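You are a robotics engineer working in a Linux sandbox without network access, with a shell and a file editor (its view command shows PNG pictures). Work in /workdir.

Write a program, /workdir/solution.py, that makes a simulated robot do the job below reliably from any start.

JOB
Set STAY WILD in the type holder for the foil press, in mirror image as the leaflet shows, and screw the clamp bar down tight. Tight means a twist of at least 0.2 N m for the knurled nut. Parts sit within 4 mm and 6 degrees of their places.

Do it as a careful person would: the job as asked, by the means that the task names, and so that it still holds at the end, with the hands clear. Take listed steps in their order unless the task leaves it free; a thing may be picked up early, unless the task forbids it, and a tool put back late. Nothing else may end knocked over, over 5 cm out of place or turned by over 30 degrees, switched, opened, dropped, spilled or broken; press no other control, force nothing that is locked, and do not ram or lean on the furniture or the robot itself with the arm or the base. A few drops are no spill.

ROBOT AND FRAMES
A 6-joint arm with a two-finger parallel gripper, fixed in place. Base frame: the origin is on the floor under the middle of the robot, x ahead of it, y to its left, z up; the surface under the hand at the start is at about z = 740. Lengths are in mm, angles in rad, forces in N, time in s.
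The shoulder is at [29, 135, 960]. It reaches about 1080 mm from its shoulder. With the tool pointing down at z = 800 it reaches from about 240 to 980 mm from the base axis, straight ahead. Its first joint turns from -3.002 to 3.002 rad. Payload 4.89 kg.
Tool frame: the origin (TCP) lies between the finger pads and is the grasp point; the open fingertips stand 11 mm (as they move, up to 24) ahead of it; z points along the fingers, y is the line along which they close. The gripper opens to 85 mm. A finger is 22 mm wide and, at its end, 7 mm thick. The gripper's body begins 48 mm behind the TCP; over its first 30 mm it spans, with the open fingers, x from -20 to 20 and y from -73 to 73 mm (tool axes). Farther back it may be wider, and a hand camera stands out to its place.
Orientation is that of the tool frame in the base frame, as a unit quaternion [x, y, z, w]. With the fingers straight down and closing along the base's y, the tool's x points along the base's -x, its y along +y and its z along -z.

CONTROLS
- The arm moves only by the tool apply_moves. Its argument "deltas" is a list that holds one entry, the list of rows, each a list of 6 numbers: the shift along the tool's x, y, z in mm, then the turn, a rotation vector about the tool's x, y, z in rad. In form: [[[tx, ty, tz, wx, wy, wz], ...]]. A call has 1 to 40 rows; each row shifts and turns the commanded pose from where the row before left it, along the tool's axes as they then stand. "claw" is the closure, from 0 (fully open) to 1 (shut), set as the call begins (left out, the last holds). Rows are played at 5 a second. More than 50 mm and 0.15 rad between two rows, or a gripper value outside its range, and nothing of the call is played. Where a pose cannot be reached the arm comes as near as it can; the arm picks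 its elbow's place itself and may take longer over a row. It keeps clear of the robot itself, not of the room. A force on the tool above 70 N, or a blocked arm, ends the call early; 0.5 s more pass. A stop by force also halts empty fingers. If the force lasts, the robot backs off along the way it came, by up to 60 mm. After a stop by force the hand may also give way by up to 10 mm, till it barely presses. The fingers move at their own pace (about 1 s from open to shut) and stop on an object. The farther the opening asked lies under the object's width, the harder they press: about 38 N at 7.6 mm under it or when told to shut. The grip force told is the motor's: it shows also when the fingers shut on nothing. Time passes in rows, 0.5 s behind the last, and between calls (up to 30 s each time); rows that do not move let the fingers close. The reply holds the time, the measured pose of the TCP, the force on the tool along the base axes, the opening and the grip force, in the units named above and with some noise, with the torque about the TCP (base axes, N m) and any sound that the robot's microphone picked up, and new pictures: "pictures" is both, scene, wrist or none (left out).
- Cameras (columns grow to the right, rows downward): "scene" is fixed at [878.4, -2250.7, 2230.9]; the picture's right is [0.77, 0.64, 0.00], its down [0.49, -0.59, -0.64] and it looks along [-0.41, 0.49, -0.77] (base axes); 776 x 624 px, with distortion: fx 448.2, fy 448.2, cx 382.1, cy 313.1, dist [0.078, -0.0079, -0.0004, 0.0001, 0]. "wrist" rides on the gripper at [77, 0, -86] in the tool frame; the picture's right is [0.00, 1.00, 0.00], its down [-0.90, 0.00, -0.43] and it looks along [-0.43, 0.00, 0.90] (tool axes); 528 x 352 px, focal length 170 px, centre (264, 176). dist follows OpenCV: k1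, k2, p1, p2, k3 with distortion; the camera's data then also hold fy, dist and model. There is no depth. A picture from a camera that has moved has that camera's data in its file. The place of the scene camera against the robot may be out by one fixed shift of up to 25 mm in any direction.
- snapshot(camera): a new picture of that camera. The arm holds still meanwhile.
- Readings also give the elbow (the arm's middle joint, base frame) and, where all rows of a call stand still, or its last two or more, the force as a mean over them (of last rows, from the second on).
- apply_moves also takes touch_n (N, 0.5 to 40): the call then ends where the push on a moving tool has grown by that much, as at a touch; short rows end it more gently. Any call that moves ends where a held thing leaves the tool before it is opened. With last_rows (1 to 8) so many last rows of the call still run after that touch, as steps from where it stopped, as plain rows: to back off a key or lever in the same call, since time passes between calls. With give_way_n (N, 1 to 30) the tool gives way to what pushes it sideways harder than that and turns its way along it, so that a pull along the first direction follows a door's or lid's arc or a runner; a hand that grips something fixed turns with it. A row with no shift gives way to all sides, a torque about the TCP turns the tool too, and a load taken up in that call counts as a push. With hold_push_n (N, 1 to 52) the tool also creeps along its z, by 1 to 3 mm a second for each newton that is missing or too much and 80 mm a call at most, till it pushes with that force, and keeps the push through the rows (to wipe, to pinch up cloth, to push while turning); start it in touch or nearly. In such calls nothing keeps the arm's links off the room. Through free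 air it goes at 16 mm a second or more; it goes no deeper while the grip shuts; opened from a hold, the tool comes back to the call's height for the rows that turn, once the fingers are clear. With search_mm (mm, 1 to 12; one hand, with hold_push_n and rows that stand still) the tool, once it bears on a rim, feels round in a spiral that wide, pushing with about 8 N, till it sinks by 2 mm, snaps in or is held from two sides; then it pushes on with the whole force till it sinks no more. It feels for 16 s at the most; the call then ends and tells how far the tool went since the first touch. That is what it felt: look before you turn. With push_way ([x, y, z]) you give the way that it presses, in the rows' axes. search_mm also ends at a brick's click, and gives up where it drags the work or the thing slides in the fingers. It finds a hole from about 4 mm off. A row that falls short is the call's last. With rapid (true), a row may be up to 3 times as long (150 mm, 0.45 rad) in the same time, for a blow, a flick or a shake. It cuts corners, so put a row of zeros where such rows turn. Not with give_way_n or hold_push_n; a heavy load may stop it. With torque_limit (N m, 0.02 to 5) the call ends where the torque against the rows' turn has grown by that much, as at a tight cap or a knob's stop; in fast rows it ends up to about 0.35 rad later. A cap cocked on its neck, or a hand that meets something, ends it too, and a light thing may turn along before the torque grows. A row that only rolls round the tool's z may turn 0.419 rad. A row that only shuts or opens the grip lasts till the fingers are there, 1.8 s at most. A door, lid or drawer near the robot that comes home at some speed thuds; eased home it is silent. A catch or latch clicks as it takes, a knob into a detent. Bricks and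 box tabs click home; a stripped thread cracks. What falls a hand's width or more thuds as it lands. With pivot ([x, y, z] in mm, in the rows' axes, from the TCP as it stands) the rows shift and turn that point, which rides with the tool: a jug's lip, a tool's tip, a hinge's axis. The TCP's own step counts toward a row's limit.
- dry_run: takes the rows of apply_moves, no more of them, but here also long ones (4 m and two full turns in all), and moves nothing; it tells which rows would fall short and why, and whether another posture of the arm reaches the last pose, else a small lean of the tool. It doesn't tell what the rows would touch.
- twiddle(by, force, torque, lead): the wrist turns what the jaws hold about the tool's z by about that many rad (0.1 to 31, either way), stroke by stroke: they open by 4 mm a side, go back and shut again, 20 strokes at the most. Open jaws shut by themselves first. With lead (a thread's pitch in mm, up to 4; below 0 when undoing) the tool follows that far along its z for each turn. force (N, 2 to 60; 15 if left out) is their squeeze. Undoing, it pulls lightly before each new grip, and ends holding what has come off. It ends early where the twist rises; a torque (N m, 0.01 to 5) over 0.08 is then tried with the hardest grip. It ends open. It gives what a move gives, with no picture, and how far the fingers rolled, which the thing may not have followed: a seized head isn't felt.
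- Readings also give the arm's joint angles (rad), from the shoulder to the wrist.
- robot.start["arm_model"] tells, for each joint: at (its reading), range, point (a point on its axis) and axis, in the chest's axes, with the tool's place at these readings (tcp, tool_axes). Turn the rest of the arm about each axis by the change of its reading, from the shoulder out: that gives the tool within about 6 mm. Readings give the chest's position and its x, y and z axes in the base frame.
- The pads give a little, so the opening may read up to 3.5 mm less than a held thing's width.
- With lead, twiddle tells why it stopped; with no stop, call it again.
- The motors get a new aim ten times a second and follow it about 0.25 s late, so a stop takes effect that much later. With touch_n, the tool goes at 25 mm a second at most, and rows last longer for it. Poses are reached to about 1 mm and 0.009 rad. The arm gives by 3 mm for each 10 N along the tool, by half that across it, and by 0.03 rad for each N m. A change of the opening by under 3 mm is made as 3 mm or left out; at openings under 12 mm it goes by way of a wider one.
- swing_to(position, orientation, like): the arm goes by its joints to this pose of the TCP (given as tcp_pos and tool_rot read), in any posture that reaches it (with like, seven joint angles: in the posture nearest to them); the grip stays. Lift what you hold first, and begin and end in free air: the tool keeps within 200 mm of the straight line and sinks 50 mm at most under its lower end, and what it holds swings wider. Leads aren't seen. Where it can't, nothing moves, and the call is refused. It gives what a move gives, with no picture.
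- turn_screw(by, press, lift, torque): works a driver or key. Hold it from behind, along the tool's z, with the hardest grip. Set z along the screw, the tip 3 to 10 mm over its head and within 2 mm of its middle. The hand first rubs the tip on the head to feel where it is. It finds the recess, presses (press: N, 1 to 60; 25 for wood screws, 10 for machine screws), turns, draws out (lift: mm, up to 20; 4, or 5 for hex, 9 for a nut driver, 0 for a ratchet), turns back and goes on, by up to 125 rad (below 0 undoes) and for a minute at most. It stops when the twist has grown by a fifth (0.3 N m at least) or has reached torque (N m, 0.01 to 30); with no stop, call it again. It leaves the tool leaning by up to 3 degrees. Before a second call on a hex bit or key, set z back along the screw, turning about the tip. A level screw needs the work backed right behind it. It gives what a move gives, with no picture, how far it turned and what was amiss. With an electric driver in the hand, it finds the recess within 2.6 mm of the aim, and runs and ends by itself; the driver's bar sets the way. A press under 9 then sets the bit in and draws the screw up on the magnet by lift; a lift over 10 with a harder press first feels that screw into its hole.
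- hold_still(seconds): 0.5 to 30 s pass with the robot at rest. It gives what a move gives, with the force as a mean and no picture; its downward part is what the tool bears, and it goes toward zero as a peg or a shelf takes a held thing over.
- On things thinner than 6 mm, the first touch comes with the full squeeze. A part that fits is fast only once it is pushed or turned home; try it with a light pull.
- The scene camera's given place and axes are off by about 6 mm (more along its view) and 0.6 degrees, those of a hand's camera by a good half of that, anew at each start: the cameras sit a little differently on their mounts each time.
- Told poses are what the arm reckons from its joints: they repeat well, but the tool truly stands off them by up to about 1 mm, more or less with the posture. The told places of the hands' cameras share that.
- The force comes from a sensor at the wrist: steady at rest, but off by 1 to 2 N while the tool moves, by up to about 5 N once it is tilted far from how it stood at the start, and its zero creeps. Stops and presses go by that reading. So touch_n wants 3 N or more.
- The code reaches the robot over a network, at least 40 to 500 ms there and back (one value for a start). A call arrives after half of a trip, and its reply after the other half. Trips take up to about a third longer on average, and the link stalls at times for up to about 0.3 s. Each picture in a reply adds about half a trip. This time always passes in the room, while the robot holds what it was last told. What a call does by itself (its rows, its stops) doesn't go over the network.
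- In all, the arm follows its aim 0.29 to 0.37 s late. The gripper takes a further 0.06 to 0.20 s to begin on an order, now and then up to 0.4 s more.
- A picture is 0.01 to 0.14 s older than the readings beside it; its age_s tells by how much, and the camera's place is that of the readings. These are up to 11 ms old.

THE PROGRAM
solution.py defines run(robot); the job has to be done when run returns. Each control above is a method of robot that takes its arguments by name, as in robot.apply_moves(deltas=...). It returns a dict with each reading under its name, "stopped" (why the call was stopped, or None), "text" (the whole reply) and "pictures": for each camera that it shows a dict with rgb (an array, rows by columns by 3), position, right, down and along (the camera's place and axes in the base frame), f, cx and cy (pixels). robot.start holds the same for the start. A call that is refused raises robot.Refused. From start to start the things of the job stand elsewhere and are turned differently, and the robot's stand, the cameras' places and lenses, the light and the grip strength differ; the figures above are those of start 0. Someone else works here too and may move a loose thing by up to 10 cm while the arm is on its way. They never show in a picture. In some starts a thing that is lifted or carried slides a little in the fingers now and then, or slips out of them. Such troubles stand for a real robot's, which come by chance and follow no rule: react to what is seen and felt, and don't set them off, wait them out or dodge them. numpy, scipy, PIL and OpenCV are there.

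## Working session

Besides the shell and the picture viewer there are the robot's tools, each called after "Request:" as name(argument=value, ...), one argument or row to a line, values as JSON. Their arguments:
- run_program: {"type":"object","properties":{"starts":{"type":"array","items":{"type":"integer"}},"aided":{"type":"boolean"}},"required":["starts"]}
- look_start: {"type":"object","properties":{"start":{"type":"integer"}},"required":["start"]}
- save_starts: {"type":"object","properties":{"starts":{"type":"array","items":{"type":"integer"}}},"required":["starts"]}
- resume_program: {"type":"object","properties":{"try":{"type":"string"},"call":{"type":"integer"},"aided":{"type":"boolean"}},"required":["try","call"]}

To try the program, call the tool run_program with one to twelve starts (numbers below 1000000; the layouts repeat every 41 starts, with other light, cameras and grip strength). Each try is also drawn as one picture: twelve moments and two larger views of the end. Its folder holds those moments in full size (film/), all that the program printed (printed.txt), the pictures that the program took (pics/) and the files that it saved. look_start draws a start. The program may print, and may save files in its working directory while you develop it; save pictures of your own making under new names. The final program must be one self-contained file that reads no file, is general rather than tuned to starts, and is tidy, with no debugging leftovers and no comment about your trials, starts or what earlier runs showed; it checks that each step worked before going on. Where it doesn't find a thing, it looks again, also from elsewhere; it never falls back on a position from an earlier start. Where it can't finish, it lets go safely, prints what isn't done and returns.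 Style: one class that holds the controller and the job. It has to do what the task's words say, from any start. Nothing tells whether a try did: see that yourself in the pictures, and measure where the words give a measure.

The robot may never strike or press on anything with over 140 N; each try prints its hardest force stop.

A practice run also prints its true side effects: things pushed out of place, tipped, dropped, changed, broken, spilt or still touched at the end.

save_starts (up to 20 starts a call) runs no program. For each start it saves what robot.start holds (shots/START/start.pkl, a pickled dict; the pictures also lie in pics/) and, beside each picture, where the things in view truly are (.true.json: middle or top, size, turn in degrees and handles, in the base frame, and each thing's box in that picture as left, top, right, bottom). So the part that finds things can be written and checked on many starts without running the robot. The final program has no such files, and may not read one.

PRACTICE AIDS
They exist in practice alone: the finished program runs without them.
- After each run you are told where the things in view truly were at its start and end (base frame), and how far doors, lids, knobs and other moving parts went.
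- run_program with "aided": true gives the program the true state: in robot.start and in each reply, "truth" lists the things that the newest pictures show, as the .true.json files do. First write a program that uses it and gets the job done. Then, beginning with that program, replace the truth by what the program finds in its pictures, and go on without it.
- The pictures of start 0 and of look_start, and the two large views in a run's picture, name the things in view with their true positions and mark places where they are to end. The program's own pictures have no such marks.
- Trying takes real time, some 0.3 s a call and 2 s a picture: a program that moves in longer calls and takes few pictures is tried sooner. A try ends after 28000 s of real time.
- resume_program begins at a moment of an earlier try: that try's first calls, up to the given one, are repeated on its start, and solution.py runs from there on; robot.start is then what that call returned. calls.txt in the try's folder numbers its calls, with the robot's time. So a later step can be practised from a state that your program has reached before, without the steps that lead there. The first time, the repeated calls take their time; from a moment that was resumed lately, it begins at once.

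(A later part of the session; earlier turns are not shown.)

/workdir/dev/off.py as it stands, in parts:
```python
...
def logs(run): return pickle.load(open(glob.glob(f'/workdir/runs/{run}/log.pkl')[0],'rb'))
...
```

Request:
run_program(
  starts=[82,83,85,86,88,91,92,95,97,100,105,109],
  aided=true,
)

```text
start 82: the program ran to its end; ended at 1405 s after 367 calls; force stops 0; side effects: none; picture: runs/019_start82/film.png
truly, at the start (base frame, mm): type holder middle [421.0, 521.0, 761.0], turned 76.0 degrees; letter s type block middle [225.0, 837.0, 760.0], turned 114.0 degrees; letter t type block middle [646.0, 229.0, 760.0], turned 140.0 degrees; letter a type block middle [554.0, 309.0, 760.0], turned -40.0 degrees; letter y type block middle [192.0, 721.0, 760.0], turned -131.0 degrees; star type block middle [64.0, 716.0, 752.0], turned 81.0 degrees; letter w type block middle [182.0, 646.0, 760.0], turned 90.0 degrees; letter i type block middle [611.0, 268.0, 760.0], turned -33.0 degrees; letter l type block middle [324.0, 833.0, 752.0], turned 118.0 degrees; letter d type block middle [321.0, 646.0, 760.0], turned -134.0 degrees; clamp bar middle [703.0, 362.0, 760.0], turned -36.0 degrees; knurled nut middle [593.0, 360.0, 758.0], turned -179.0 degrees; knurled nut middle [750.0, 247.0, 758.0], turned -36.0 degrees
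truly, at the end (base frame, mm): type holder middle [421.0, 521.0, 761.0], turned 76.0 degrees; letter s type block middle [447.0, 604.0, 765.0], turned 76.0 degrees; letter t type block middle [441.0, 585.0, 765.0], turned 76.0 degrees; letter a type block middle [436.0, 564.0, 765.0], turned 76.0 degrees; letter y type block middle [430.0, 542.0, 765.0], turned 76.0 degrees; star type block middle [425.0, 519.0, 765.0], turned 76.0 degrees; letter w type block middle [417.0, 493.0, 765.0], turned 76.0 degrees; letter i type block middle [413.0, 472.0, 765.0], turned 76.0 degrees; letter l type block middle [409.0, 457.0, 765.0], turned 76.0 degrees; letter d type block middle [404.0, 437.0, 765.0], turned 76.0 degrees; clamp bar middle [401.0, 525.0, 766.0], turned 76.0 degrees; knurled nut middle [429.0, 635.0, 780.0], turned -123.0 degrees; knurled nut middle [374.0, 416.0, 780.0], turned -13.0 degrees; clamp bar board middle [661.0, 303.0, 748.0], turned -36.0 degrees; foil type leaflet middle [620.0, 704.0, 873.0], turned -51.0 degrees; type board middle [235.0, 730.0, 744.0], turned -45.0 degrees
*: the part slipped out of the fingers
bar: the part slipped out of the fingers
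bar: the bar does not go onto the studs
The line is set and the clamp bar is screwed down.

start 83: the program ran to its end; ended at 998 s after 238 calls; force stops 0; side effects: none; picture: runs/019_start83/film.png
truly, at the start (base frame, mm): type holder middle [544.0, 543.0, 761.0], turned -124.0 degrees; letter s type block middle [454.0, 857.0, 752.0], turned -122.0 degrees; letter t type block middle [784.0, 226.0, 760.0], turned -139.0 degrees; letter a type block middle [703.0, 415.0, 760.0], turned -32.0 degrees; letter y type block middle [253.0, 817.0, 760.0], turned 69.0 degrees; star type block middle [316.0, 773.0, 760.0], turned 140.0 degrees; letter w type block middle [195.0, 776.0, 760.0], turned 146.0 degrees; letter i type block middle [724.0, 295.0, 760.0], turned -117.0 degrees; letter l type block middle [507.0, 737.0, 756.0], turned 100.0 degrees; letter d type block middle [302.0, 647.0, 758.0], turned -27.0 degrees; clamp bar middle [815.0, 371.0, 760.0], turned -57.0 degrees; knurled nut middle [730.0, 381.0, 758.0], turned -57.0 degrees; knurled nut middle [818.0, 247.0, 758.0], turned -57.0 degrees
truly, at the end (base frame, mm): type holder middle [544.0, 543.0, 761.0], turned -124.0 degrees; letter s type block middle [493.0, 473.0, 765.0], turned -124.0 degrees; letter t type block middle [504.0, 489.0, 765.0], turned -124.0 degrees; letter a type block middle [516.0, 507.0, 765.0], turned -124.0 degrees; letter y type block middle [529.0, 526.0, 765.0], turned -124.0 degrees; star type block middle [541.0, 546.0, 765.0], turned -124.0 degrees; letter w type block middle [557.0, 568.0, 765.0], turned -124.0 degrees; letter i type block middle [569.0, 586.0, 765.0], turned -124.0 degrees; letter l type block middle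 [577.0, 599.0, 765.0], turned -124.0 degrees; letter d type block middle [588.0, 616.0, 765.0], turned -124.0 degrees; clamp bar middle [562.0, 533.0, 766.0], turned 56.0 degrees; knurled nut middle [498.0, 438.0, 780.0], turned -17.0 degrees; knurled nut middle [624.0, 626.0, 780.0], turned -9.0 degrees; foil type leaflet middle [717.0, 725.0, 873.0], turned -45.0 degrees; type board middle [335.0, 768.0, 744.0], turned -46.0 degrees; clamp bar board middle [755.0, 332.0, 748.0], turned -57.0 degrees
The line is set and the clamp bar is screwed down.

start 85: the program ran to its end; ended at 1240 s after 323 calls; force stops 0; side effects: none; picture: runs/019_start85/film.png
truly, at the start (base frame, mm): type holder middle [491.0, 583.0, 761.0], turned -149.0 degrees; letter s type block middle [347.0, 909.0, 749.0], turned 66.0 degrees; letter t type block middle [704.0, 311.0, 760.0], turned 166.0 degrees; letter a type block middle [609.0, 454.0, 760.0], turned -64.0 degrees; letter y type block middle [190.0, 796.0, 760.0], turned 32.0 degrees; star type block middle [183.0, 874.0, 760.0], turned 67.0 degrees; letter w type block middle [270.0, 822.0, 760.0], turned -92.0 degrees; letter i type block middle [648.0, 489.0, 760.0], turned 74.0 degrees; letter l type block middle [351.0, 954.0, 752.0], turned -71.0 degrees; letter d type block middle [278.0, 716.0, 760.0], turned -49.0 degrees; clamp bar middle [766.0, 443.0, 760.0], turned -60.0 degrees; knurled nut middle [625.0, 405.0, 758.0], turned -152.0 degrees; knurled nut middle [776.0, 331.0, 758.0], turned 131.0 degrees; type board middle [279.0, 793.0, 744.0], turned -54.0 degrees
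truly, at the end (base frame, mm): type holder middle [491.0, 583.0, 761.0], turned -150.0 degrees; letter s type block middle [413.0, 543.0, 765.0], turned -150.0 degrees; letter t type block middle [430.0, 553.0, 765.0], turned -150.0 degrees; letter a type block middle [449.0, 564.0, 765.0], turned -150.0 degrees; letter y type block middle [468.0, 575.0, 765.0], turned -150.0 degrees; star type block middle [489.0, 587.0, 765.0], turned -150.0 degrees; letter w type block middle [513.0, 600.0, 765.0], turned -150.0 degrees; letter i type block middle [531.0, 612.0, 765.0], turned -150.0 degrees; letter l type block middle [544.0, 620.0, 765.0], turned -150.0 degrees; letter d type block middle [561.0, 629.0, 765.0], turned -150.0 degrees; clamp bar middle [501.0, 566.0, 766.0], turned 31.0 degrees; knurled nut middle [403.0, 509.0, 780.0], turned -111.0 degrees; knurled nut middle [598.0, 623.0, 780.0], turned -175.0 degrees; foil type leaflet middle [678.0, 792.0, 873.0], turned -43.0 degrees; clamp bar board middle [704.0, 406.0, 748.0], turned -60.0 degrees; type board middle [279.0, 793.0, 744.0], turned -54.0 degrees
S: the part is not where it was
The line is set and the clamp bar is screwed down.

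start 86: the program ran to its end; ended at 1019 s after 252 calls; force stops 0; side effects: none; picture: runs/019_start86/film.png
truly, at the start (base frame, mm): type holder middle [459.0, 533.0, 761.0], turned 123.0 degrees; letter s type block middle [415.0, 795.0, 749.0], turned -30.0 degrees; letter t type block middle [743.0, 238.0, 760.0], turned -141.0 degrees; letter a type block middle [625.0, 355.0, 760.0], turned 120.0 degrees; letter y type block middle [117.0, 806.0, 758.0], turned 0.0 degrees; star type block middle [223.0, 850.0, 760.0], turned 85.0 degrees; letter w type block middle [329.0, 721.0, 760.0], turned -158.0 degrees; letter i type block middle [668.0, 285.0, 760.0], turned 132.0 degrees; letter l type block middle [394.0, 705.0, 760.0], turned 153.0 degrees; letter d type block middle [253.0, 666.0, 760.0], turned -170.0 degrees; clamp bar middle [745.0, 392.0, 760.0], turned -45.0 degrees; knurled nut middle [660.0, 384.0, 758.0], turned -45.0 degrees; knurled nut middle [768.0, 313.0, 758.0], turned 152.0 degrees
truly, at the end (base frame, mm): type holder middle [458.0, 533.0, 761.0], turned 123.0 degrees; letter s type block middle [415.0, 608.0, 765.0], turned 123.0 degrees; letter t type block middle [425.0, 591.0, 765.0], turned 123.0 degrees; letter a type block middle [436.0, 573.0, 765.0], turned 123.0 degrees; letter y type block middle [449.0, 555.0, 765.0], turned 123.0 degrees; star type block middle [462.0, 535.0, 765.0], turned 123.0 degrees; letter w type block middle [476.0, 511.0, 765.0], turned 123.0 degrees; letter i type block middle [488.0, 493.0, 765.0], turned 123.0 degrees; letter l type block middle [497.0, 481.0, 765.0], turned 123.0 degrees; letter d type block middle [508.0, 464.0, 765.0], turned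 123.0 degrees; clamp bar middle [442.0, 522.0, 766.0], turned 123.0 degrees; knurled nut middle [380.0, 617.0, 780.0], turned -20.0 degrees; knurled nut middle [503.0, 427.0, 780.0], turned -165.0 degrees; clamp bar board middle [694.0, 341.0, 748.0], turned -45.0 degrees; foil type leaflet middle [676.0, 711.0, 873.0], turned -40.0 degrees
The line is set and the clamp bar is screwed down.

start 88: the program ran to its end; ended at 1133 s after 286 calls; force stops 0; side effects: none; picture: runs/019_start88/film.png
truly, at the start (base frame, mm): type holder middle [565.0, 608.0, 761.0], turned 69.0 degrees; letter s type block middle [386.0, 897.0, 760.0], turned 39.0 degrees; letter t type block middle [729.0, 344.0, 760.0], turned -23.0 degrees; letter a type block middle [803.0, 298.0, 760.0], turned 60.0 degrees; letter y type block middle [354.0, 639.0, 751.0], turned -86.0 degrees; star type block middle [380.0, 758.0, 760.0], turned -76.0 degrees; letter w type block middle [214.0, 799.0, 756.0], turned -120.0 degrees; letter i type block middle [730.0, 445.0, 760.0], turned -7.0 degrees; letter l type block middle [464.0, 906.0, 752.0], turned -95.0 degrees; letter d type block middle [253.0, 870.0, 758.0], turned -99.0 degrees; clamp bar middle [851.0, 427.0, 760.0], turned -45.0 degrees; knurled nut middle [766.0, 419.0, 758.0], turned -45.0 degrees; knurled nut middle [858.0, 281.0, 758.0], turned -145.0 degrees
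truly, at the end (base frame, mm): type holder middle [565.0, 608.0, 761.0], turned 69.0 degrees; letter s type block middle [599.0, 688.0, 765.0], turned 69.0 degrees; letter t type block middle [593.0, 669.0, 765.0], turned 69.0 degrees; letter a type block middle [585.0, 649.0, 765.0], turned 69.0 degrees; letter y type block middle [577.0, 628.0, 765.0], turned 69.0 degrees; star type block middle [569.0, 606.0, 765.0], turned 69.0 degrees; letter w type block middle [558.0, 581.0, 765.0], turned 69.0 degrees; letter i type block middle [551.0, 560.0, 765.0], turned 69.0 degrees; letter l type block middle [546.0, 546.0, 765.0], turned 69.0 degrees; letter d type block middle [538.0, 527.0, 765.0], turned 69.0 degrees; clamp bar middle [547.0, 615.0, 766.0], turned 69.0 degrees; knurled nut middle [586.0, 721.0, 780.0], turned -32.0 degrees; knurled nut middle [506.0, 509.0, 780.0], turned -77.0 degrees; type board middle [376.0, 800.0, 744.0], turned -45.0 degrees; clamp bar board middle [800.0, 376.0, 748.0], turned -45.0 degrees; foil type leaflet middle [746.0, 795.0, 873.0], turned -41.0 degrees
The line is set and the clamp bar is screwed down.

start 91: the program ran to its end; ended at 1359 s after 366 calls; force stops 0; side effects: none; picture: runs/019_start91/film.png
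truly, at the start (base frame, mm): type holder middle [676.0, 521.0, 761.0], turned -97.0 degrees; letter s type block middle [411.0, 841.0, 760.0], turned -157.0 degrees; letter t type block middle [892.0, 192.0, 760.0], turned 149.0 degrees; letter a type block middle [770.0, 300.0, 760.0], turned -45.0 degrees; letter y type block middle [574.0, 619.0, 751.0], turned -115.0 degrees; star type block middle [347.0, 696.0, 760.0], turned -17.0 degrees; letter w type block middle [473.0, 606.0, 760.0], turned -115.0 degrees; letter i type block middle [819.0, 275.0, 760.0], turned 39.0 degrees; letter l type block middle [611.0, 703.0, 748.0], turned -23.0 degrees; letter d type block middle [289.0, 727.0, 760.0], turned -171.0 degrees; clamp bar middle [924.0, 338.0, 760.0], turned -41.0 degrees; knurled nut middle [828.0, 351.0, 758.0], turned -1.0 degrees; knurled nut middle [943.0, 225.0, 758.0], turned -135.0 degrees
truly, at the end (base frame, mm): type holder middle [676.0, 521.0, 761.0], turned -97.0 degrees; letter t type block middle [664.0, 455.0, 765.0], turned -97.0 degrees; letter a type block middle [666.0, 476.0, 765.0], turned -97.0 degrees; letter y type block middle [669.0, 499.0, 765.0], turned -97.0 degrees; star type block middle [672.0, 522.0, 765.0], turned -97.0 degrees; letter w type block middle [675.0, 549.0, 765.0], turned -97.0 degrees; letter i type block middle [677.0, 571.0, 765.0], turned -97.0 degrees; letter l type block middle [679.0, 586.0, 765.0], turned -97.0 degrees; letter d type block middle [682.0, 605.0, 765.0], turned -96.0 degrees; clamp bar middle [696.0, 519.0, 766.0], turned 83.0 degrees; knurled nut middle [709.0, 631.0, 780.0], turned -84.0 degrees; foil type leaflet middle [835.0, 698.0, 873.0], turned -45.0 degrees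; type board middle [437.0, 710.0, 744.0], turned -47.0 degrees; hinge block middle [827.0, 597.0, 539.0], turned -45.0 degrees; hinge shim middle [865.0, 559.0, 540.0], turned -45.0 degrees; clamp bar board middle [876.0, 284.0, 748.0], turned -41.0 degrees
W: the part slipped out of the fingers
W: the part slipped out of the fingers
L: the part slipped out of the fingers
The line is set and the clamp bar is screwed down.

start 92: the program ran to its end; ended at 1323 s after 378 calls; force stops 0; side effects: none; picture: runs/019_start92/film.png
truly, at the start (base frame, mm): type holder middle [490.0, 622.0, 761.0], turned 29.0 degrees; letter s type block middle [351.0, 873.0, 760.0], turned -18.0 degrees; letter t type block middle [745.0, 259.0, 760.0], turned 167.0 degrees; letter a type block middle [636.0, 369.0, 760.0], turned 33.0 degrees; letter y type block middle [254.0, 880.0, 760.0], turned 83.0 degrees; star type block middle [298.0, 631.0, 752.0], turned 99.0 degrees; letter w type block middle [184.0, 757.0, 756.0], turned -23.0 degrees; letter i type block middle [699.0, 337.0, 760.0], turned -125.0 degrees; letter l type block middle [471.0, 808.0, 752.0], turned -96.0 degrees; letter d type block middle [375.0, 746.0, 760.0], turned -24.0 degrees; clamp bar middle [785.0, 416.0, 760.0], turned -48.0 degrees; knurled nut middle [692.0, 432.0, 758.0], turned -135.0 degrees; knurled nut middle [799.0, 319.0, 758.0], turned 56.0 degrees
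truly, at the end (base frame, mm): type holder middle [490.0, 622.0, 761.0], turned 29.0 degrees; letter s type block middle [568.0, 660.0, 765.0], turned 29.0 degrees; letter t type block middle [551.0, 651.0, 765.0], turned 29.0 degrees; letter a type block middle [533.0, 640.0, 765.0], turned 29.0 degrees; letter y type block middle [513.0, 629.0, 765.0], turned 29.0 degrees; star type block middle [492.0, 618.0, 765.0], turned 29.0 degrees; letter w type block middle [468.0, 605.0, 765.0], turned 29.0 degrees; letter i type block middle [449.0, 594.0, 765.0], turned 29.0 degrees; letter l type block middle [436.0, 587.0, 765.0], turned 29.0 degrees; letter d type block middle [419.0, 577.0, 765.0], turned 29.0 degrees; clamp bar middle [491.0, 634.0, 774.0], turned 29.0 degrees; knurled nut middle [692.0, 432.0, 758.0], turned -135.0 degrees; knurled nut middle [799.0, 319.0, 758.0], turned 56.0 degrees; clamp bar board middle [731.0, 369.0, 748.0], turned -48.0 degrees; type board middle [306.0, 801.0, 744.0], turned -45.0 degrees; foil type leaflet middle [692.0, 781.0, 873.0], turned -46.0 degrees
Y: the part slipped out of the fingers
L: the part slipped out of the fingers
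bar: the part slipped out of the fingers
bar: the fingers did not close on the part
Stopped: bar was not found. Not done: bar, first nut, second nut.

start 95: the program ran to its end; ended at 954 s after 205 calls; force stops 0; side effects: none; picture: runs/019_start95/film.png
truly, at the start (base frame, mm): type holder middle [480.0, 543.0, 761.0], turned 44.0 degrees; letter s type block middle [412.0, 747.0, 760.0], turned -35.0 degrees; letter t type block middle [729.0, 230.0, 760.0], turned -132.0 degrees; letter a type block middle [617.0, 329.0, 760.0], turned -46.0 degrees; letter y type block middle [162.0, 720.0, 760.0], turned -153.0 degrees; star type block middle [359.0, 684.0, 760.0], turned 6.0 degrees; letter w type block middle [286.0, 726.0, 760.0], turned -177.0 degrees; letter i type block middle [641.0, 295.0, 760.0], turned -43.0 degrees; letter l type block middle [495.0, 717.0, 752.0], turned 162.0 degrees; letter d type block middle [281.0, 605.0, 760.0], turned -149.0 degrees; clamp bar middle [770.0, 366.0, 760.0], turned -42.0 degrees; knurled nut middle [699.0, 373.0, 758.0], turned 104.0 degrees; knurled nut middle [781.0, 211.0, 758.0], turned 123.0 degrees; clamp bar board middle [722.0, 313.0, 748.0], turned -42.0 degrees
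truly, at the end (base frame, mm): type holder middle [480.0, 543.0, 761.0], turned 44.0 degrees; letter s type block middle [546.0, 601.0, 765.0], turned 44.0 degrees; letter t type block middle [532.0, 587.0, 765.0], turned 44.0 degrees; letter a type block middle [516.0, 572.0, 765.0], turned 44.0 degrees; letter y type block middle [500.0, 556.0, 765.0], turned 44.0 degrees; star type block middle [483.0, 540.0, 765.0], turned 44.0 degrees; letter w type block middle [463.0, 521.0, 765.0], turned 44.0 degrees; letter i type block middle [448.0, 506.0, 765.0], turned 44.0 degrees; letter l type block middle [438.0, 495.0, 765.0], turned 44.0 degrees; letter d type block middle [422.0, 480.0, 765.0], turned 45.0 degrees; clamp bar middle [467.0, 558.0, 766.0], turned 45.0 degrees; knurled nut middle [547.0, 637.0, 780.0], turned 154.0 degrees; knurled nut middle [386.0, 478.0, 780.0], turned -166.0 degrees; type board middle [288.0, 731.0, 744.0], turned -44.0 degrees; foil type leaflet middle [701.0, 701.0, 873.0], turned -45.0 degrees; clamp bar board middle [722.0, 313.0, 748.0], turned -42.0 degrees
The line is set and the clamp bar is screwed down.

start 97: the program ran to its end; ended at 948 s after 261 calls; force stops 0; side effects: none; picture: runs/019_start97/film.png
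truly, at the start (base frame, mm): type holder middle [516.0, 675.0, 761.0], turned -134.0 degrees; letter s type block middle [433.0, 815.0, 760.0], turned -78.0 degrees; letter t type block middle [831.0, 289.0, 760.0], turned -11.0 degrees; letter a type block middle [698.0, 370.0, 760.0], turned 148.0 degrees; letter y type block middle [315.0, 799.0, 760.0], turned -25.0 degrees; star type block middle [348.0, 714.0, 760.0], turned -174.0 degrees; letter w type block middle [291.0, 917.0, 756.0], turned 149.0 degrees; letter i type block middle [760.0, 339.0, 760.0], turned 14.0 degrees; letter l type block middle [543.0, 798.0, 755.0], turned 78.0 degrees; letter d type block middle [402.0, 668.0, 760.0], turned -6.0 degrees; clamp bar middle [843.0, 431.0, 760.0], turned -39.0 degrees; knurled nut middle [739.0, 413.0, 758.0], turned -9.0 degrees; knurled nut middle [884.0, 313.0, 758.0], turned -39.0 degrees
truly, at the end (base frame, mm): type holder middle [516.0, 675.0, 761.0], turned -134.0 degrees; letter s type block middle [453.0, 615.0, 765.0], turned -134.0 degrees; letter t type block middle [467.0, 629.0, 765.0], turned -134.0 degrees; letter a type block middle [481.0, 645.0, 765.0], turned -134.0 degrees; letter y type block middle [497.0, 661.0, 765.0], turned -134.0 degrees; star type block middle [514.0, 677.0, 765.0], turned -134.0 degrees; letter w type block middle [533.0, 697.0, 765.0], turned -134.0 degrees; letter i type block middle [548.0, 713.0, 765.0], turned -134.0 degrees; letter l type block middle [558.0, 723.0, 765.0], turned -134.0 degrees; letter d type block middle [573.0, 739.0, 765.0], turned -134.0 degrees; clamp bar middle [531.0, 661.0, 766.0], turned 46.0 degrees; knurled nut middle [451.0, 580.0, 780.0], turned 48.0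 degrees; knurled nut middle [609.0, 741.0, 780.0], turned 16.0 degrees; foil type leaflet middle [752.0, 787.0, 873.0], turned -45.0 degrees; type board middle [376.0, 800.0, 744.0], turned -45.0 degrees; clamp bar board middle [798.0, 375.0, 748.0], turned -39.0 degrees
The line is set and the clamp bar is screwed down.

start 100: the program ran to its end; ended at 1017 s after 257 calls; force stops 0; side effects: none; picture: runs/019_start100/film.png
truly, at the start (base frame, mm): type holder middle [609.0, 539.0, 761.0], turned -177.0 degrees; letter t type block middle [859.0, 215.0, 760.0], turned 126.0 degrees; letter a type block middle [716.0, 358.0, 760.0], turned 140.0 degrees; letter y type block middle [363.0, 788.0, 760.0], turned 40.0 degrees; star type block middle [404.0, 592.0, 752.0], turned -100.0 degrees; letter w type block middle [348.0, 704.0, 760.0], turned -117.0 degrees; letter l type block middle [431.0, 958.0, 752.0], turned -78.0 degrees; letter d type block middle [399.0, 678.0, 760.0], turned 106.0 degrees; clamp bar middle [884.0, 388.0, 760.0], turned -46.0 degrees; type board middle [411.0, 765.0, 744.0], turned -45.0 degrees
truly, at the end (base frame, mm): type holder middle [609.0, 539.0, 761.0], turned -177.0 degrees; letter s type block middle [522.0, 538.0, 765.0], turned -177.0 degrees; letter t type block middle [541.0, 540.0, 765.0], turned -177.0 degrees; letter a type block middle [563.0, 541.0, 765.0], turned -177.0 degrees; letter y type block middle [585.0, 542.0, 765.0], turned -177.0 degrees; star type block middle [609.0, 543.0, 765.0], turned -177.0 degrees; letter w type block middle [636.0, 544.0, 765.0], turned -177.0 degrees; letter i type block middle [658.0, 545.0, 765.0], turned -177.0 degrees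; letter l type block middle [673.0, 546.0, 765.0], turned -177.0 degrees; letter d type block middle [694.0, 547.0, 765.0], turned -177.0 degrees; clamp bar middle [610.0, 518.0, 766.0], turned 3.0 degrees; knurled nut middle [497.0, 513.0, 780.0], turned 94.0 degrees; knurled nut middle [723.0, 524.0, 780.0], turned -42.0 degrees; foil type leaflet middle [875.0, 661.0, 873.0], turned -52.0 degrees; clamp bar board middle [833.0, 338.0, 748.0], turned -46.0 degrees; type board middle [411.0, 765.0, 744.0], turned -45.0 degrees
The line is set and the clamp bar is screwed down.

start 105: the program ran to its end; ended at 1298 s after 327 calls; force stops 0; side effects: none; picture: runs/019_start105/film.png
truly, at the start (base frame, mm): type holder middle [529.0, 519.0, 761.0], turned -47.0 degrees; letter s type block middle [343.0, 946.0, 752.0], turned 157.0 degrees; letter t type block middle [854.0, 303.0, 760.0], turned -150.0 degrees; letter a type block middle [662.0, 364.0, 760.0], turned -47.0 degrees; letter y type block middle [266.0, 653.0, 751.0], turned 23.0 degrees; star type block middle [437.0, 662.0, 757.0], turned -140.0 degrees; letter w type block middle [306.0, 828.0, 760.0], turned 77.0 degrees; letter i type block middle [713.0, 317.0, 760.0], turned -40.0 degrees; letter l type block middle [502.0, 728.0, 757.0], turned 69.0 degrees; letter d type block middle [392.0, 769.0, 760.0], turned 54.0 degrees; clamp bar middle [817.0, 398.0, 760.0], turned -43.0 degrees; knurled nut middle [732.0, 387.0, 758.0], turned -43.0 degrees; clamp bar board middle [768.0, 345.0, 748.0], turned -43.0 degrees
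truly, at the end (base frame, mm): type holder middle [529.0, 519.0, 761.0], turned -47.0 degrees; letter s type block middle [585.0, 453.0, 765.0], turned -47.0 degrees; letter t type block middle [572.0, 467.0, 765.0], turned -47.0 degrees; letter a type block middle [557.0, 483.0, 765.0], turned -47.0 degrees; letter y type block middle [542.0, 499.0, 765.0], turned -47.0 degrees; star type block middle [525.0, 516.0, 765.0], turned -47.0 degrees; letter w type block middle [507.0, 536.0, 765.0], turned -47.0 degrees; letter i type block middle [492.0, 552.0, 765.0], turned -47.0 degrees; letter l type block middle [482.0, 563.0, 765.0], turned -47.0 degrees; letter d type block middle [469.0, 578.0, 765.0], turned -47.0 degrees; clamp bar middle [543.0, 533.0, 766.0], turned 133.0 degrees; knurled nut middle [620.0, 450.0, 780.0], turned -34.0 degrees; knurled nut middle [466.0, 615.0, 780.0], turned 173.0 degrees; type board middle [341.0, 765.0, 744.0], turned -45.0 degrees; foil type leaflet middle [736.0, 726.0, 873.0], turned -37.0 degrees; clamp bar board middle [768.0, 345.0, 748.0], turned -43.0 degrees
S: the part slipped out of the fingers
first nut: the part is not where it was
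The line is set and the clamp bar is screwed down.

start 109: the program ran to its end; ended at 1145 s after 277 calls; force stops 0; side effects: none; picture: runs/019_start109/film.png
truly, at the start (base frame, mm): type holder middle [567.0, 544.0, 761.0], turned 65.0 degrees; letter s type block middle [449.0, 796.0, 749.0], turned 81.0 degrees; letter t type block middle [729.0, 280.0, 760.0], turned 52.0 degrees; letter a type block middle [630.0, 374.0, 760.0], turned 115.0 degrees; letter y type block middle [308.0, 767.0, 760.0], turned -100.0 degrees; star type block middle [211.0, 739.0, 760.0], turned -80.0 degrees; letter w type block middle [260.0, 894.0, 760.0], turned 152.0 degrees; letter i type block middle [680.0, 347.0, 760.0], turned -41.0 degrees; letter l type block middle [370.0, 904.0, 752.0], turned 2.0 degrees; letter d type block middle [335.0, 640.0, 760.0], turned 148.0 degrees; clamp bar middle [784.0, 427.0, 760.0], turned -44.0 degrees; knurled nut middle [675.0, 422.0, 758.0], turned 57.0 degrees; knurled nut middle [814.0, 341.0, 758.0], turned -138.0 degrees
truly, at the end (base frame, mm): type holder middle [567.0, 545.0, 761.0], turned 65.0 degrees; letter s type block middle [608.0, 621.0, 765.0], turned 65.0 degrees; letter t type block middle [600.0, 603.0, 765.0], turned 65.0 degrees; letter a type block middle [590.0, 584.0, 765.0], turned 65.0 degrees; letter y type block middle [580.0, 564.0, 765.0], turned 65.0 degrees; star type block middle [571.0, 542.0, 765.0], turned 65.0 degrees; letter w type block middle [559.0, 518.0, 765.0], turned 65.0 degrees; letter i type block middle [549.0, 498.0, 765.0], turned 65.0 degrees; letter l type block middle [543.0, 485.0, 765.0], turned 65.0 degrees; letter d type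 block middle [534.0, 467.0, 765.0], turned 64.0 degrees; clamp bar middle [549.0, 554.0, 766.0], turned 65.0 degrees; knurled nut middle [597.0, 655.0, 780.0], turned 87.0 degrees; knurled nut middle [500.0, 451.0, 780.0], turned -107.0 degrees; clamp bar board middle [734.0, 375.0, 748.0], turned -44.0 degrees; foil type leaflet middle [690.0, 781.0, 873.0], turned -43.0 degrees; type board middle [306.0, 775.0, 744.0], turned -51.0 degrees
The line is set and the clamp bar is screwed down.
```

```bash
cd /workdir/dev; grep -n "MISHAP\|bar\|thread" ../runs/019_start92/out.txt | cut -c1-230 | tail -40; echo; grep -n "MISHAP\| bar \|thread\|closed" ../runs/019_start82/out.txt | cut -c1-230 | tail -50
```

```text
16:  49  209.6 bar [785.53 415.96 756.18] [-0.  0.] 0.69 0.27
17:  49  209.6 stock T[746 260 759]/0 I[698 337 759]/0 A[638 366 759]/0 L[470 807 752]/0 D[375 744 760]/0 *[297 633 753]/90 S[352 871 759]/0 Y[257 880 758]/0 W[185 756 755]/18 nut[800 319 761]/0 nut[693 431 761]/0 bar[786 416 760]
48:  84  306.7 MISHAP Y the part slipped out of the fingers [422.4 715.1 827.4]
52: 103  365.0 stock I[698 337 759]/0 L[470 807 752]/0 D[375 744 760]/0 *[297 633 753]/90 W[185 756 755]/18 nut[800 319 761]/0 nut[693 431 761]/0 bar[786 416 760]/0 Y[343 796 759]/0
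117: 164  534.2 MISHAP L the part slipped out of the fingers [453.4 702.4 823. ]
121: 183  593.0 stock D[375 744 760]/0 nut[800 319 761]/0 nut[693 431 761]/0 bar[786 416 760]/0 L[462 734 751]/0
152: 203  651.1 confirm bar 0.83 0.34 117 [-0.18 -0.09 -0.04 -0.    0.    0.  ]
153: 204  654.2 confirm bar 0.93 0.73 83 [ 0.88  0.29 -0.02  0.    0.   -0.  ]
155: 207  661.4 MISHAP bar the part slipped out of the fingers [481.3 638.5 833.3]
158: 227  723.6 bar [494.35 648.74 722.73] [ 0.02 -0.  ] 0.13 0.06
162: 240  760.0 bar [500.88 637.98 740.  ] [0. 0.] 0.0 0.0
170: 276  928.4 bar [495.62 628.55 771.93] [-0.01 -0.  ] 0.54 0.1
171: 276  928.4 stock nut[591 682 776]/0 bar[496 629 776]/1
172: 277  933.9 confirm bar 0.58 0.2 115 [ 1.27 -0.52  0.07 -0.   -0.    0.  ]
173: 278  937.0 confirm bar 0.55 0.1 85 [-1.28  0.62  0.06  0.    0.   -0.  ]
174: 279  938.4 confirm bar 0.53 0.05 84 [-0.25 -0.22  0.08  0.   -0.   -0.  ]
176: 280  940.1 MISHAP bar the fingers did not close on the part [492.  632.4 801.2]
182: 307 1034.2 bar [753.84 671.55 774.45] [-0.19 -0.01] 0.05 0.02
186: 322 1085.3 bar [776.69 689.46 762.89] [0.08 0.  ] 0.03 0.0
194: 352 1216.9 bar [754.9  680.9  739.65] [0.06 0.  ] 0.08 0.0
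201: 376 1314.1 bar [755.32 696.3  740.  ] [0. 0.] 0.0 0.0

22:  54  266.8 closed 28.1 22.4 [-0.08  0.59 -0.15  0.   -0.    0.  ]
30:  64  294.8 closed 28.1 21.9 [ 0.35 -0.25  0.11 -0.   -0.   -0.01]
39:  74  321.9 closed 28.1 21.9 [0.43 0.33 0.06 0.   0.   0.01]
49:  84  350.0 closed 28.1 21.7 [-0.08 -0.01  0.   -0.   -0.    0.01]
61:  94  386.8 closed 23.2 21.9 [-0.61 -0.08  0.28  0.    0.   -0.02]
62:  95  388.5 MISHAP * the part slipped out of the fingers [ 61.4 719.9 812. ]
71: 119  486.1 closed 23.2 21.5 [ 0.41  0.66 -0.51 -0.    0.01  0.  ]
80: 133  537.5 closed 28.1 22.1 [ 0.13  0.02  0.29  0.01 -0.   -0.  ]
87: 145  575.1 closed 28.1 21.9 [-0.5   0.28 -0.22  0.01  0.   -0.01]
99: 155  607.5 closed 28.1 21.2 [-0.23  0.37 -0.38 -0.01  0.01 -0.01]
114: 168  639.7 closed 28.1 21.1 [-0.11 -0.02 -0.03  0.    0.    0.01]
128: 178  668.5 closed 28.1 21.5 [ 0.27  0.45  0.11  0.01 -0.    0.  ]
143: 189  695.8 closed 28.1 21.7 [-0.18 -0.15 -0.85 -0.    0.   -0.01]
156: 196  718.3 confirm bar 0.82 0.4 114 [ 0.45 -0.12 -0.06  0.    0.   -0.  ]
157: 197  721.9 confirm bar 0.88 0.62 75 [ 0.61  0.22 -0.05 -0.    0.    0.  ]
158: 198  723.6 closed 24.8 22.0 [-0.71  0.18  0.07 -0.    0.   -0.  ]
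159: 200  727.7 MISHAP bar the part slipped out of the fingers [624.4 404.7 823.5]
162: 220  790.3 bar [678.97 375.7  754.71] [-0. -0.] 0.61 0.28
164: 221  794.5 confirm bar 0.84 0.52 115 [ 1.29 -0.01 -0.03 -0.    0.    0.  ]
165: 222  798.1 confirm bar 0.9 0.65 74 [ 0.64 -0.16  0.   -0.   -0.    0.  ]
166: 223  800.0 closed 25.3 22.2 [-0.18 -0.05  0.53  0.   -0.   -0.  ]
167: 225  806.7 hold bar [0.81 0.81 0.81] 57 slid [-0.14  0.07 -2.29 -0.    0.   -0.  ]
178: 228  812.8 thread 0 [ 0.27  0.23 -4.33 -0.09 -0.1   8.46] False [ 0.54  5.81 -4.59]
179: 232  819.0 thread 0 [ 0.76  2.14 -4.3   0.44  1.16  7.51] False [-0.48  6.64 -3.49]
180: 236  825.5 thread 0 [-1.72 -0.01 -3.62 -1.99  0.53  7.37] False [-1.47  5.27 -3.76]
181: 240  832.0 thread 0 [-0.05 -2.24 -4.06 -0.35 -2.38  7.6 ] True [ 0.39  0.25 -4.34]
182: 243  835.9 thread 1 [-0.89 -1.06 -1.94 -1.   -0.22  4.94] False [-1.   -0.22  4.94]
183: 246  839.6 thread 1 [-0.4  -1.63 -2.72 -0.56  1.13  5.36] False [-0.56  1.13  5.36]
184: 249  843.5 thread 1 [-1.08 -1.37 -2.15 -1.18 -0.75  4.55] False [-1.18 -0.75  4.55]
185: 252  847.5 thread 1 [-0.66 -1.58 -2.63 -0.82  2.49  4.85] False [-0.82  2.49  4.85]
186: 255  851.6 thread 1 [-0.76 -0.87 -2.84 -0.9  -2.87  4.86] False [-0.9  -2.87  4.86]
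187: 256  852.8 MISHAP bar the bar does not go onto the studs [400.7 530.  808.3]
189: 259  861.0 hold bar [0.91 0.9  0.9 ] 64 slid [ 0.01 -0.16 -6.04  0.    0.    0.  ]
193: 280  926.6 bar [677.47 376.38 754.87] [-0.01 -0.  ] 0.6 0.3
195: 281  930.8 confirm bar 0.85 0.63 112 [ 0.74 -0.14 -0.01 -0.   -0.    0.  ]
196: 282  934.4 confirm bar 0.89 0.69 75 [ 0.43 -0.18  0.01  0.   -0.   -0.  ]
197: 283  936.3 closed 24.8 21.1 [-0.79  0.17  0.42  0.    0.    0.  ]
198: 285  943.0 hold bar [0.78 0.78 0.78] 48 slid [-0.17  0.08  1.46 -0.    0.    0.  ]
209: 288  949.2 thread 0 [ 0.77  0.27 -4.16  0.48 -0.05  7.3 ] False [-0.15  4.7  -3.44]
210: 292  955.2 thread 0 [-0.2   2.62 -4.77 -0.55  1.95  7.64] False [ 0.42  6.84 -5.27]
211: 296  961.3 thread 0 [-2.1   0.52 -5.18 -2.42 -0.21  6.82] False [-1.94  4.62 -5.6 ]
212: 300  967.5 thread 0 [-0.34 -2.08 -5.25 -0.66 -1.24  6.76] False [ 0.61  3.2  -5.54]
213: 304  974.0 thread 0 [ 2.49  0.69 -5.74  2.12  0.66  7.05] True [ 2.39  2.3  -6.15]
214: 308  980.0 thread 1 [ 2.31  0.48 -6.24  2.3  -1.15 -5.76] True [ 2.49  1.28 -7.07]
215: 315  998.2 bar [401.06 524.44 766.51] [0.02 0.  ] 0.75 0.38
216: 315  998.2 bar seat [ 1.48 -0.11  4.55 -0.   -0.02 -0.  ]
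219: 318 1006.4 closed 24.8 22.1 [ 0.33  0.18  0.12  0.    0.   -0.  ]
231: 320 1012.2 stands bar 0.71 65 1.03
240: 344 1206.6 closed 25.3 21.6 [ 0.56 -0.29 -0.29  0.01  0.   -0.  ]
252: 346 1212.7 stands bar 0.68 30 0.98
```

```bash
cd /workdir/dev; cat c.py v.py; tail -45 ../runs/019_start92/out.txt | cut -c1-220
```

```text
# calls: run a b
from off import *
L=logs(sys.argv[1])
for k in range(int(sys.argv[2]),min(len(L),int(sys.argv[3])+1)):
    l=L[k]; a=dict(l['args']); n=len(a.pop('deltas',[[]])[0])
    print(k,l['t'],l['call'][:7],n,a,l['tcp_pos'],'F',l['wrist_force'],'T',l['wrist_torque'],'w',l['grip_width'],l['finger_force'],(l['stopped'] or '')[:90],[x for x in l['text'].split('\n') if 'sound' in x or 'hear' in x])
# view: run calls... -> sheet of wrist pictures (zoom on the lower middle if -z)
from off import *
a=sys.argv[1:]; z='-z' in a; a=[x for x in a if x!='-z']
L=logs(a[0]); ims=[]
for k in a[1:]:
    k=int(k); l=L[k]
    if not l.get('pictures'): print(k,'no picture'); continue
    im=l['pictures']['wrist']['rgb']
    im=cv2.resize(im[130:290,164:364],None,fx=2.5,fy=2.5,interpolation=cv2.INTER_CUBIC) if z else im.copy()
    cv2.putText(im,str(k),(4,16),0,0.55,(255,255,0),2); ims.append(im)
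sheet(ims,3)
 227  723.6 stock nut[800 319 761]/0 nut[693 431 761]/0
 240  760.0 leaflet 0.51
 240  760.0 tote 0.56
 240  760.0 bar [500.88 637.98 740.  ] [0. 0.] 0.0 0.0
 240  760.0 stock nut[800 319 761]/0 nut[693 431 761]/0
 255  805.6 leaflet 0.63
 255  805.6 tote 0.65
 259  829.5 nut 3 [-194.4   962.99  740.  ] [-200.22  962.7   749.19] 90.0 0.22 208 loose 93.03 0.2
 265  863.6 nut 5 [596.21 667.48 762.34] [590.59 682.23 764.16] 0.0 0.36 207 loose 5.04 0.38
 269  889.2 nut 3 [-156.24  600.55  740.  ] [-154.36  580.27  755.98] 90.0 0.19 204 loose 98.05 0.22
 271  900.5 nut 3 [-130.68 1047.79  740.  ] [-128.97 1044.8   753.52] 90.0 0.17 163 loose 85.18 0.17
 276  928.4 bar [495.62 628.55 771.93] [-0.01 -0.  ] 0.54 0.1
 276  928.4 stock nut[591 682 776]/0 bar[496 629 776]/1
 277  933.9 confirm bar 0.58 0.2 115 [ 1.27 -0.52  0.07 -0.   -0.    0.  ]
 278  937.0 confirm bar 0.55 0.1 85 [-1.28  0.62  0.06  0.    0.   -0.  ]
 279  938.4 confirm bar 0.53 0.05 84 [-0.25 -0.22  0.08  0.   -0.   -0.  ]
 280  940.1 closed 8.2 29.4 [ 1.21  4.99 -1.42 -0.02 -0.   -0.  ]
 280  940.1 MISHAP bar the fingers did not close on the part [492.  632.4 801.2]
 296  984.2 leaflet 0.6
 296  984.2 tote 0.67
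 299  998.4 nut 3 [399.52 562.97 762.34] [411.48 545.49 777.63] 90.0 0.27 221 loose 82.35 0.24
 302 1010.1 nut 3 [540.94 679.06 762.34] [561.65 665.56 776.84] 90.0 0.21 207 loose 87.75 0.21
 305 1023.5 nut 3 [803.25 316.86 748.  ] [799.4  318.26 748.58] 0.0 0.66 144 loose 2.49 0.66
 307 1034.2 bar [753.84 671.55 774.45] [-0.19 -0.01] 0.05 0.02
 307 1034.2 stock nut[591 682 776]/0 nut[799 318 761]/0
 320 1072.7 leaflet 0.49
 320 1072.7 tote 0.56
 322 1085.3 bar [776.69 689.46 762.89] [0.08 0.  ] 0.03 0.0
 322 1085.3 stock nut[591 682 776]/0 nut[799 318 761]/0
 335 1124.8 leaflet 0.61
 335 1124.8 tote 0.66
 340 1148.6 nut 5 [399.52 562.97 762.34] [390.65 582.28 777.49] 90.0 0.3 316 loose 94.75 0.32
 343 1164.8 nut 3 [594.06 671.41 762.34] [588.9  692.57 777.3 ] 90.0 0.25 197 loose 100.14 0.32
 347 1186.8 nut 3 [-195.54  961.35  740.  ] [-190.61  971.41  751.89] 90.0 0.2 169 loose 86.69 0.22
 350 1207.0 nut 3 [504.62 665.31 762.34] [522.52 646.36 776.26] 90.0 0.21 165 loose 88.12 0.19
 352 1216.9 bar [754.9  680.9  739.65] [0.06 0.  ] 0.08 0.0
 352 1216.9 stock nut[397 572 777]/90
 365 1252.5 leaflet 0.45
 365 1252.5 tote 0.44
 368 1269.2 nut 3 [600.26 676.84 762.34] [585.88 682.64 773.1 ] 61.0 0.24 224 loose 60.73 0.23
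 372 1291.7 nut 3 [-132.83 1051.72  740.  ] [-129.09 1036.42  746.6 ] 61.0 0.17 162 loose 79.4 0.19
 376 1314.1 nut 3 [409.82 609.38 762.34] [406.54 606.1  776.56] 90.0 0.19 208 loose 91.89 0.2
 376 1314.1 bar [755.32 696.3  740.  ] [0. 0.] 0.0 0.0
 376 1314.1 stock nut[397 572 777]/90
 378 1322.7 cpu 217.47
```

```bash
cd /workdir/dev; python c.py 019_start92 203 212 | cut -c1-260; python c.py 019_start92 275 283 | cut -c1-260; python - <<'E'
from off import *
L=logs('019_start92')
prev=None
for k,l in enumerate(L):
    for t in l.get('truth') or []:
        if t['name']=='clamp bar':
            s=str({a:b for a,b in t.items() if a not in('name','box','boxes','camera')})
            if s[:90]!=prev: print(k,s[:300]); prev=s[:90]
E
python v.py 019_start92 209 220 226 227 273 274 275 276 277 278 279 283
```

```text
203 651.1 apply_m 14 {'pictures': 'wrist', 'claw': 0.47058823529411764} [786.2, 416.9, 819.7] F [-0.4, 0.1, 0.0] T [-0.02, -0.06, 0.01] w 45.2 0.1  []
204 654.2 apply_m 11 {'pictures': 'wrist', 'touch_n': 5.0} [785.3, 415.7, 781.9] F [-0.4, 0.2, -0.6] T [-0.02, -0.06, 0.05] w 45.2 0.2  []
205 656.0 apply_m 1 {'pictures': 'none', 'claw': 1.0} [785.3, 415.8, 782.0] F [-0.3, 0.6, 0.1] T [-0.04, -0.04, 0.06] w 24.8 28.3  []
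206 658.2 apply_m 7 {'pictures': 'none'} [785.1, 416.3, 821.6] F [-0.7, 0.0, -1.5] T [0.01, -0.12, 0.01] w 24.8 28.4  []
207 661.4 apply_m 14 {'pictures': 'wrist'} [481.3, 638.5, 833.3] F [-0.2, 0.2, -0.4] T [-0.03, -0.03, 0.01] w 0.0 23.3 stopped in row 13: the held thing left the tool; the commanded pose is now the measured on []
208 662.5 apply_m 1 {} [481.4, 638.4, 833.3] F [-0.1, -0.3, -0.1] T [0.03, -0.01, 0.01] w 0.0 23.6  []
209 663.8 apply_m 1 {'pictures': 'none', 'claw': 0.9058823529411765} [481.4, 638.4, 833.3] F [-0.3, -0.2, -0.1] T [0.02, -0.05, 0.01] w 8.2 0.1  []
210 666.2 apply_m 8 {'pictures': 'wrist'} [481.1, 638.3, 872.5] F [-0.5, 0.0, -0.3] T [-0.01, -0.09, 0.0] w 8.2 0.0  []
211 671.0 apply_m 19 {'pictures': 'wrist', 'claw': 0.0} [-123.2, 609.4, 1093.4] F [0.2, -0.3, -0.3] T [0.04, 0.05, 0.04] w 85.3 0.0  []
212 673.9 apply_m 10 {'pictures': 'wrist', 'claw': 0.0} [103.5, 637.4, 1093.3] F [-0.6, -0.5, -0.5] T [0.05, -0.07, -0.01] w 85.3 0.0  []
275 926.0 apply_m 12 {'pictures': 'wrist', 'claw': 0.0} [445.5, 532.6, 797.3] F [-1.1, -0.1, -0.2] T [-0.01, -0.18, -0.03] w 85.3 0.0  []
276 928.4 apply_m 7 {'pictures': 'wrist', 'claw': 0.0} [374.6, 460.2, 797.8] F [-0.5, 0.4, 0.3] T [-0.08, -0.06, -0.02] w 85.3 0.1  []
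277 933.9 apply_m 22 {'pictures': 'wrist', 'claw': 0.47058823529411764} [494.2, 628.5, 839.2] F [-0.5, 0.2, -0.3] T [-0.02, -0.07, 0.03] w 45.2 0.0  []
278 937.0 apply_m 11 {'pictures': 'wrist', 'touch_n': 5.0} [494.0, 628.2, 799.6] F [-0.5, 0.4, 0.3] T [-0.06, -0.06, 0.02] w 45.2 0.0  []
279 938.4 apply_m 2 {'pictures': 'wrist', 'touch_n': 5.0} [494.7, 627.9, 799.5] F [-0.5, 0.1, 0.2] T [-0.02, -0.09, 0.02] w 45.2 0.1  []
280 940.1 apply_m 1 {'pictures': 'none', 'claw': 1.0} [492.0, 632.4, 801.2] F [-7.0, 11.8, 1.8] T [0.32, 0.01, -0.02] w 8.2 29.4  []
281 941.1 apply_m 1 {} [492.0, 632.4, 801.2] F [-6.8, 11.7, 1.7] T [0.31, 0.08, 0.01] w 8.2 29.1  []
282 943.0 apply_m 1 {'pictures': 'none', 'claw': 0.8094117647058824} [491.9, 632.4, 801.3] F [-0.9, 0.0, -0.1] T [0.0, -0.11, 0.03] w 16.3 0.1  []
283 945.4 apply_m 8 {'pictures': 'wrist'} [495.2, 628.0, 839.3] F [-0.8, 0.1, -1.0] T [-0.03, -0.11, -0.02] w 16.3 0.0  []
0 {'centre': [785.0, 416.0, 760.0], 'size': [252.0, 25.0, 8.0], 'yaw': -48.0, 'tilt': 0, 'foot_top_z': [756.0, 764.0]}
205 {'centre': [785.0, 416.0, 760.0], 'size': [252.0, 25.0, 8.0], 'yaw': -49.0, 'tilt': 0, 'foot_top_z': [756.0, 764.0]}
206 {'centre': [785.0, 417.0, 800.0], 'size': [252.0, 25.0, 8.0], 'yaw': -49.0, 'tilt': 0, 'foot_top_z': [796.0, 804.0]}
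207 {'centre': [487.0, 634.0, 785.0], 'size': [252.0, 25.0, 8.0], 'yaw': 28.0, 'tilt': 21, 'foot_top_z': [776.0, 794.0]}
225 {'centre': [491.0, 628.0, 780.0], 'size': [252.0, 25.0, 8.0], 'yaw': 29.0, 'tilt': 4, 'foot_top_z': [775.0, 785.0]}
273 {'centre': [494.0, 629.0, 781.0], 'size': [252.0, 25.0, 8.0], 'yaw': 29.0, 'tilt': 33, 'foot_top_z': [770.0, 791.0]}
280 {'centre': [492.0, 633.0, 778.0], 'size': [252.0, 25.0, 8.0], 'yaw': 29.0, 'tilt': 88, 'foot_top_z': [766.0, 791.0]}
282 {'centre': [492.0, 634.0, 774.0], 'size': [252.0, 25.0, 8.0], 'yaw': 29.0, 'tilt': 90, 'foot_top_z': [762.0, 787.0]}
283 {'centre': [491.0, 634.0, 774.0], 'size': [252.0, 25.0, 8.0], 'yaw': 29.0, 'tilt': 90, 'foot_top_z': [762.0, 787.0]}
209 no picture
```

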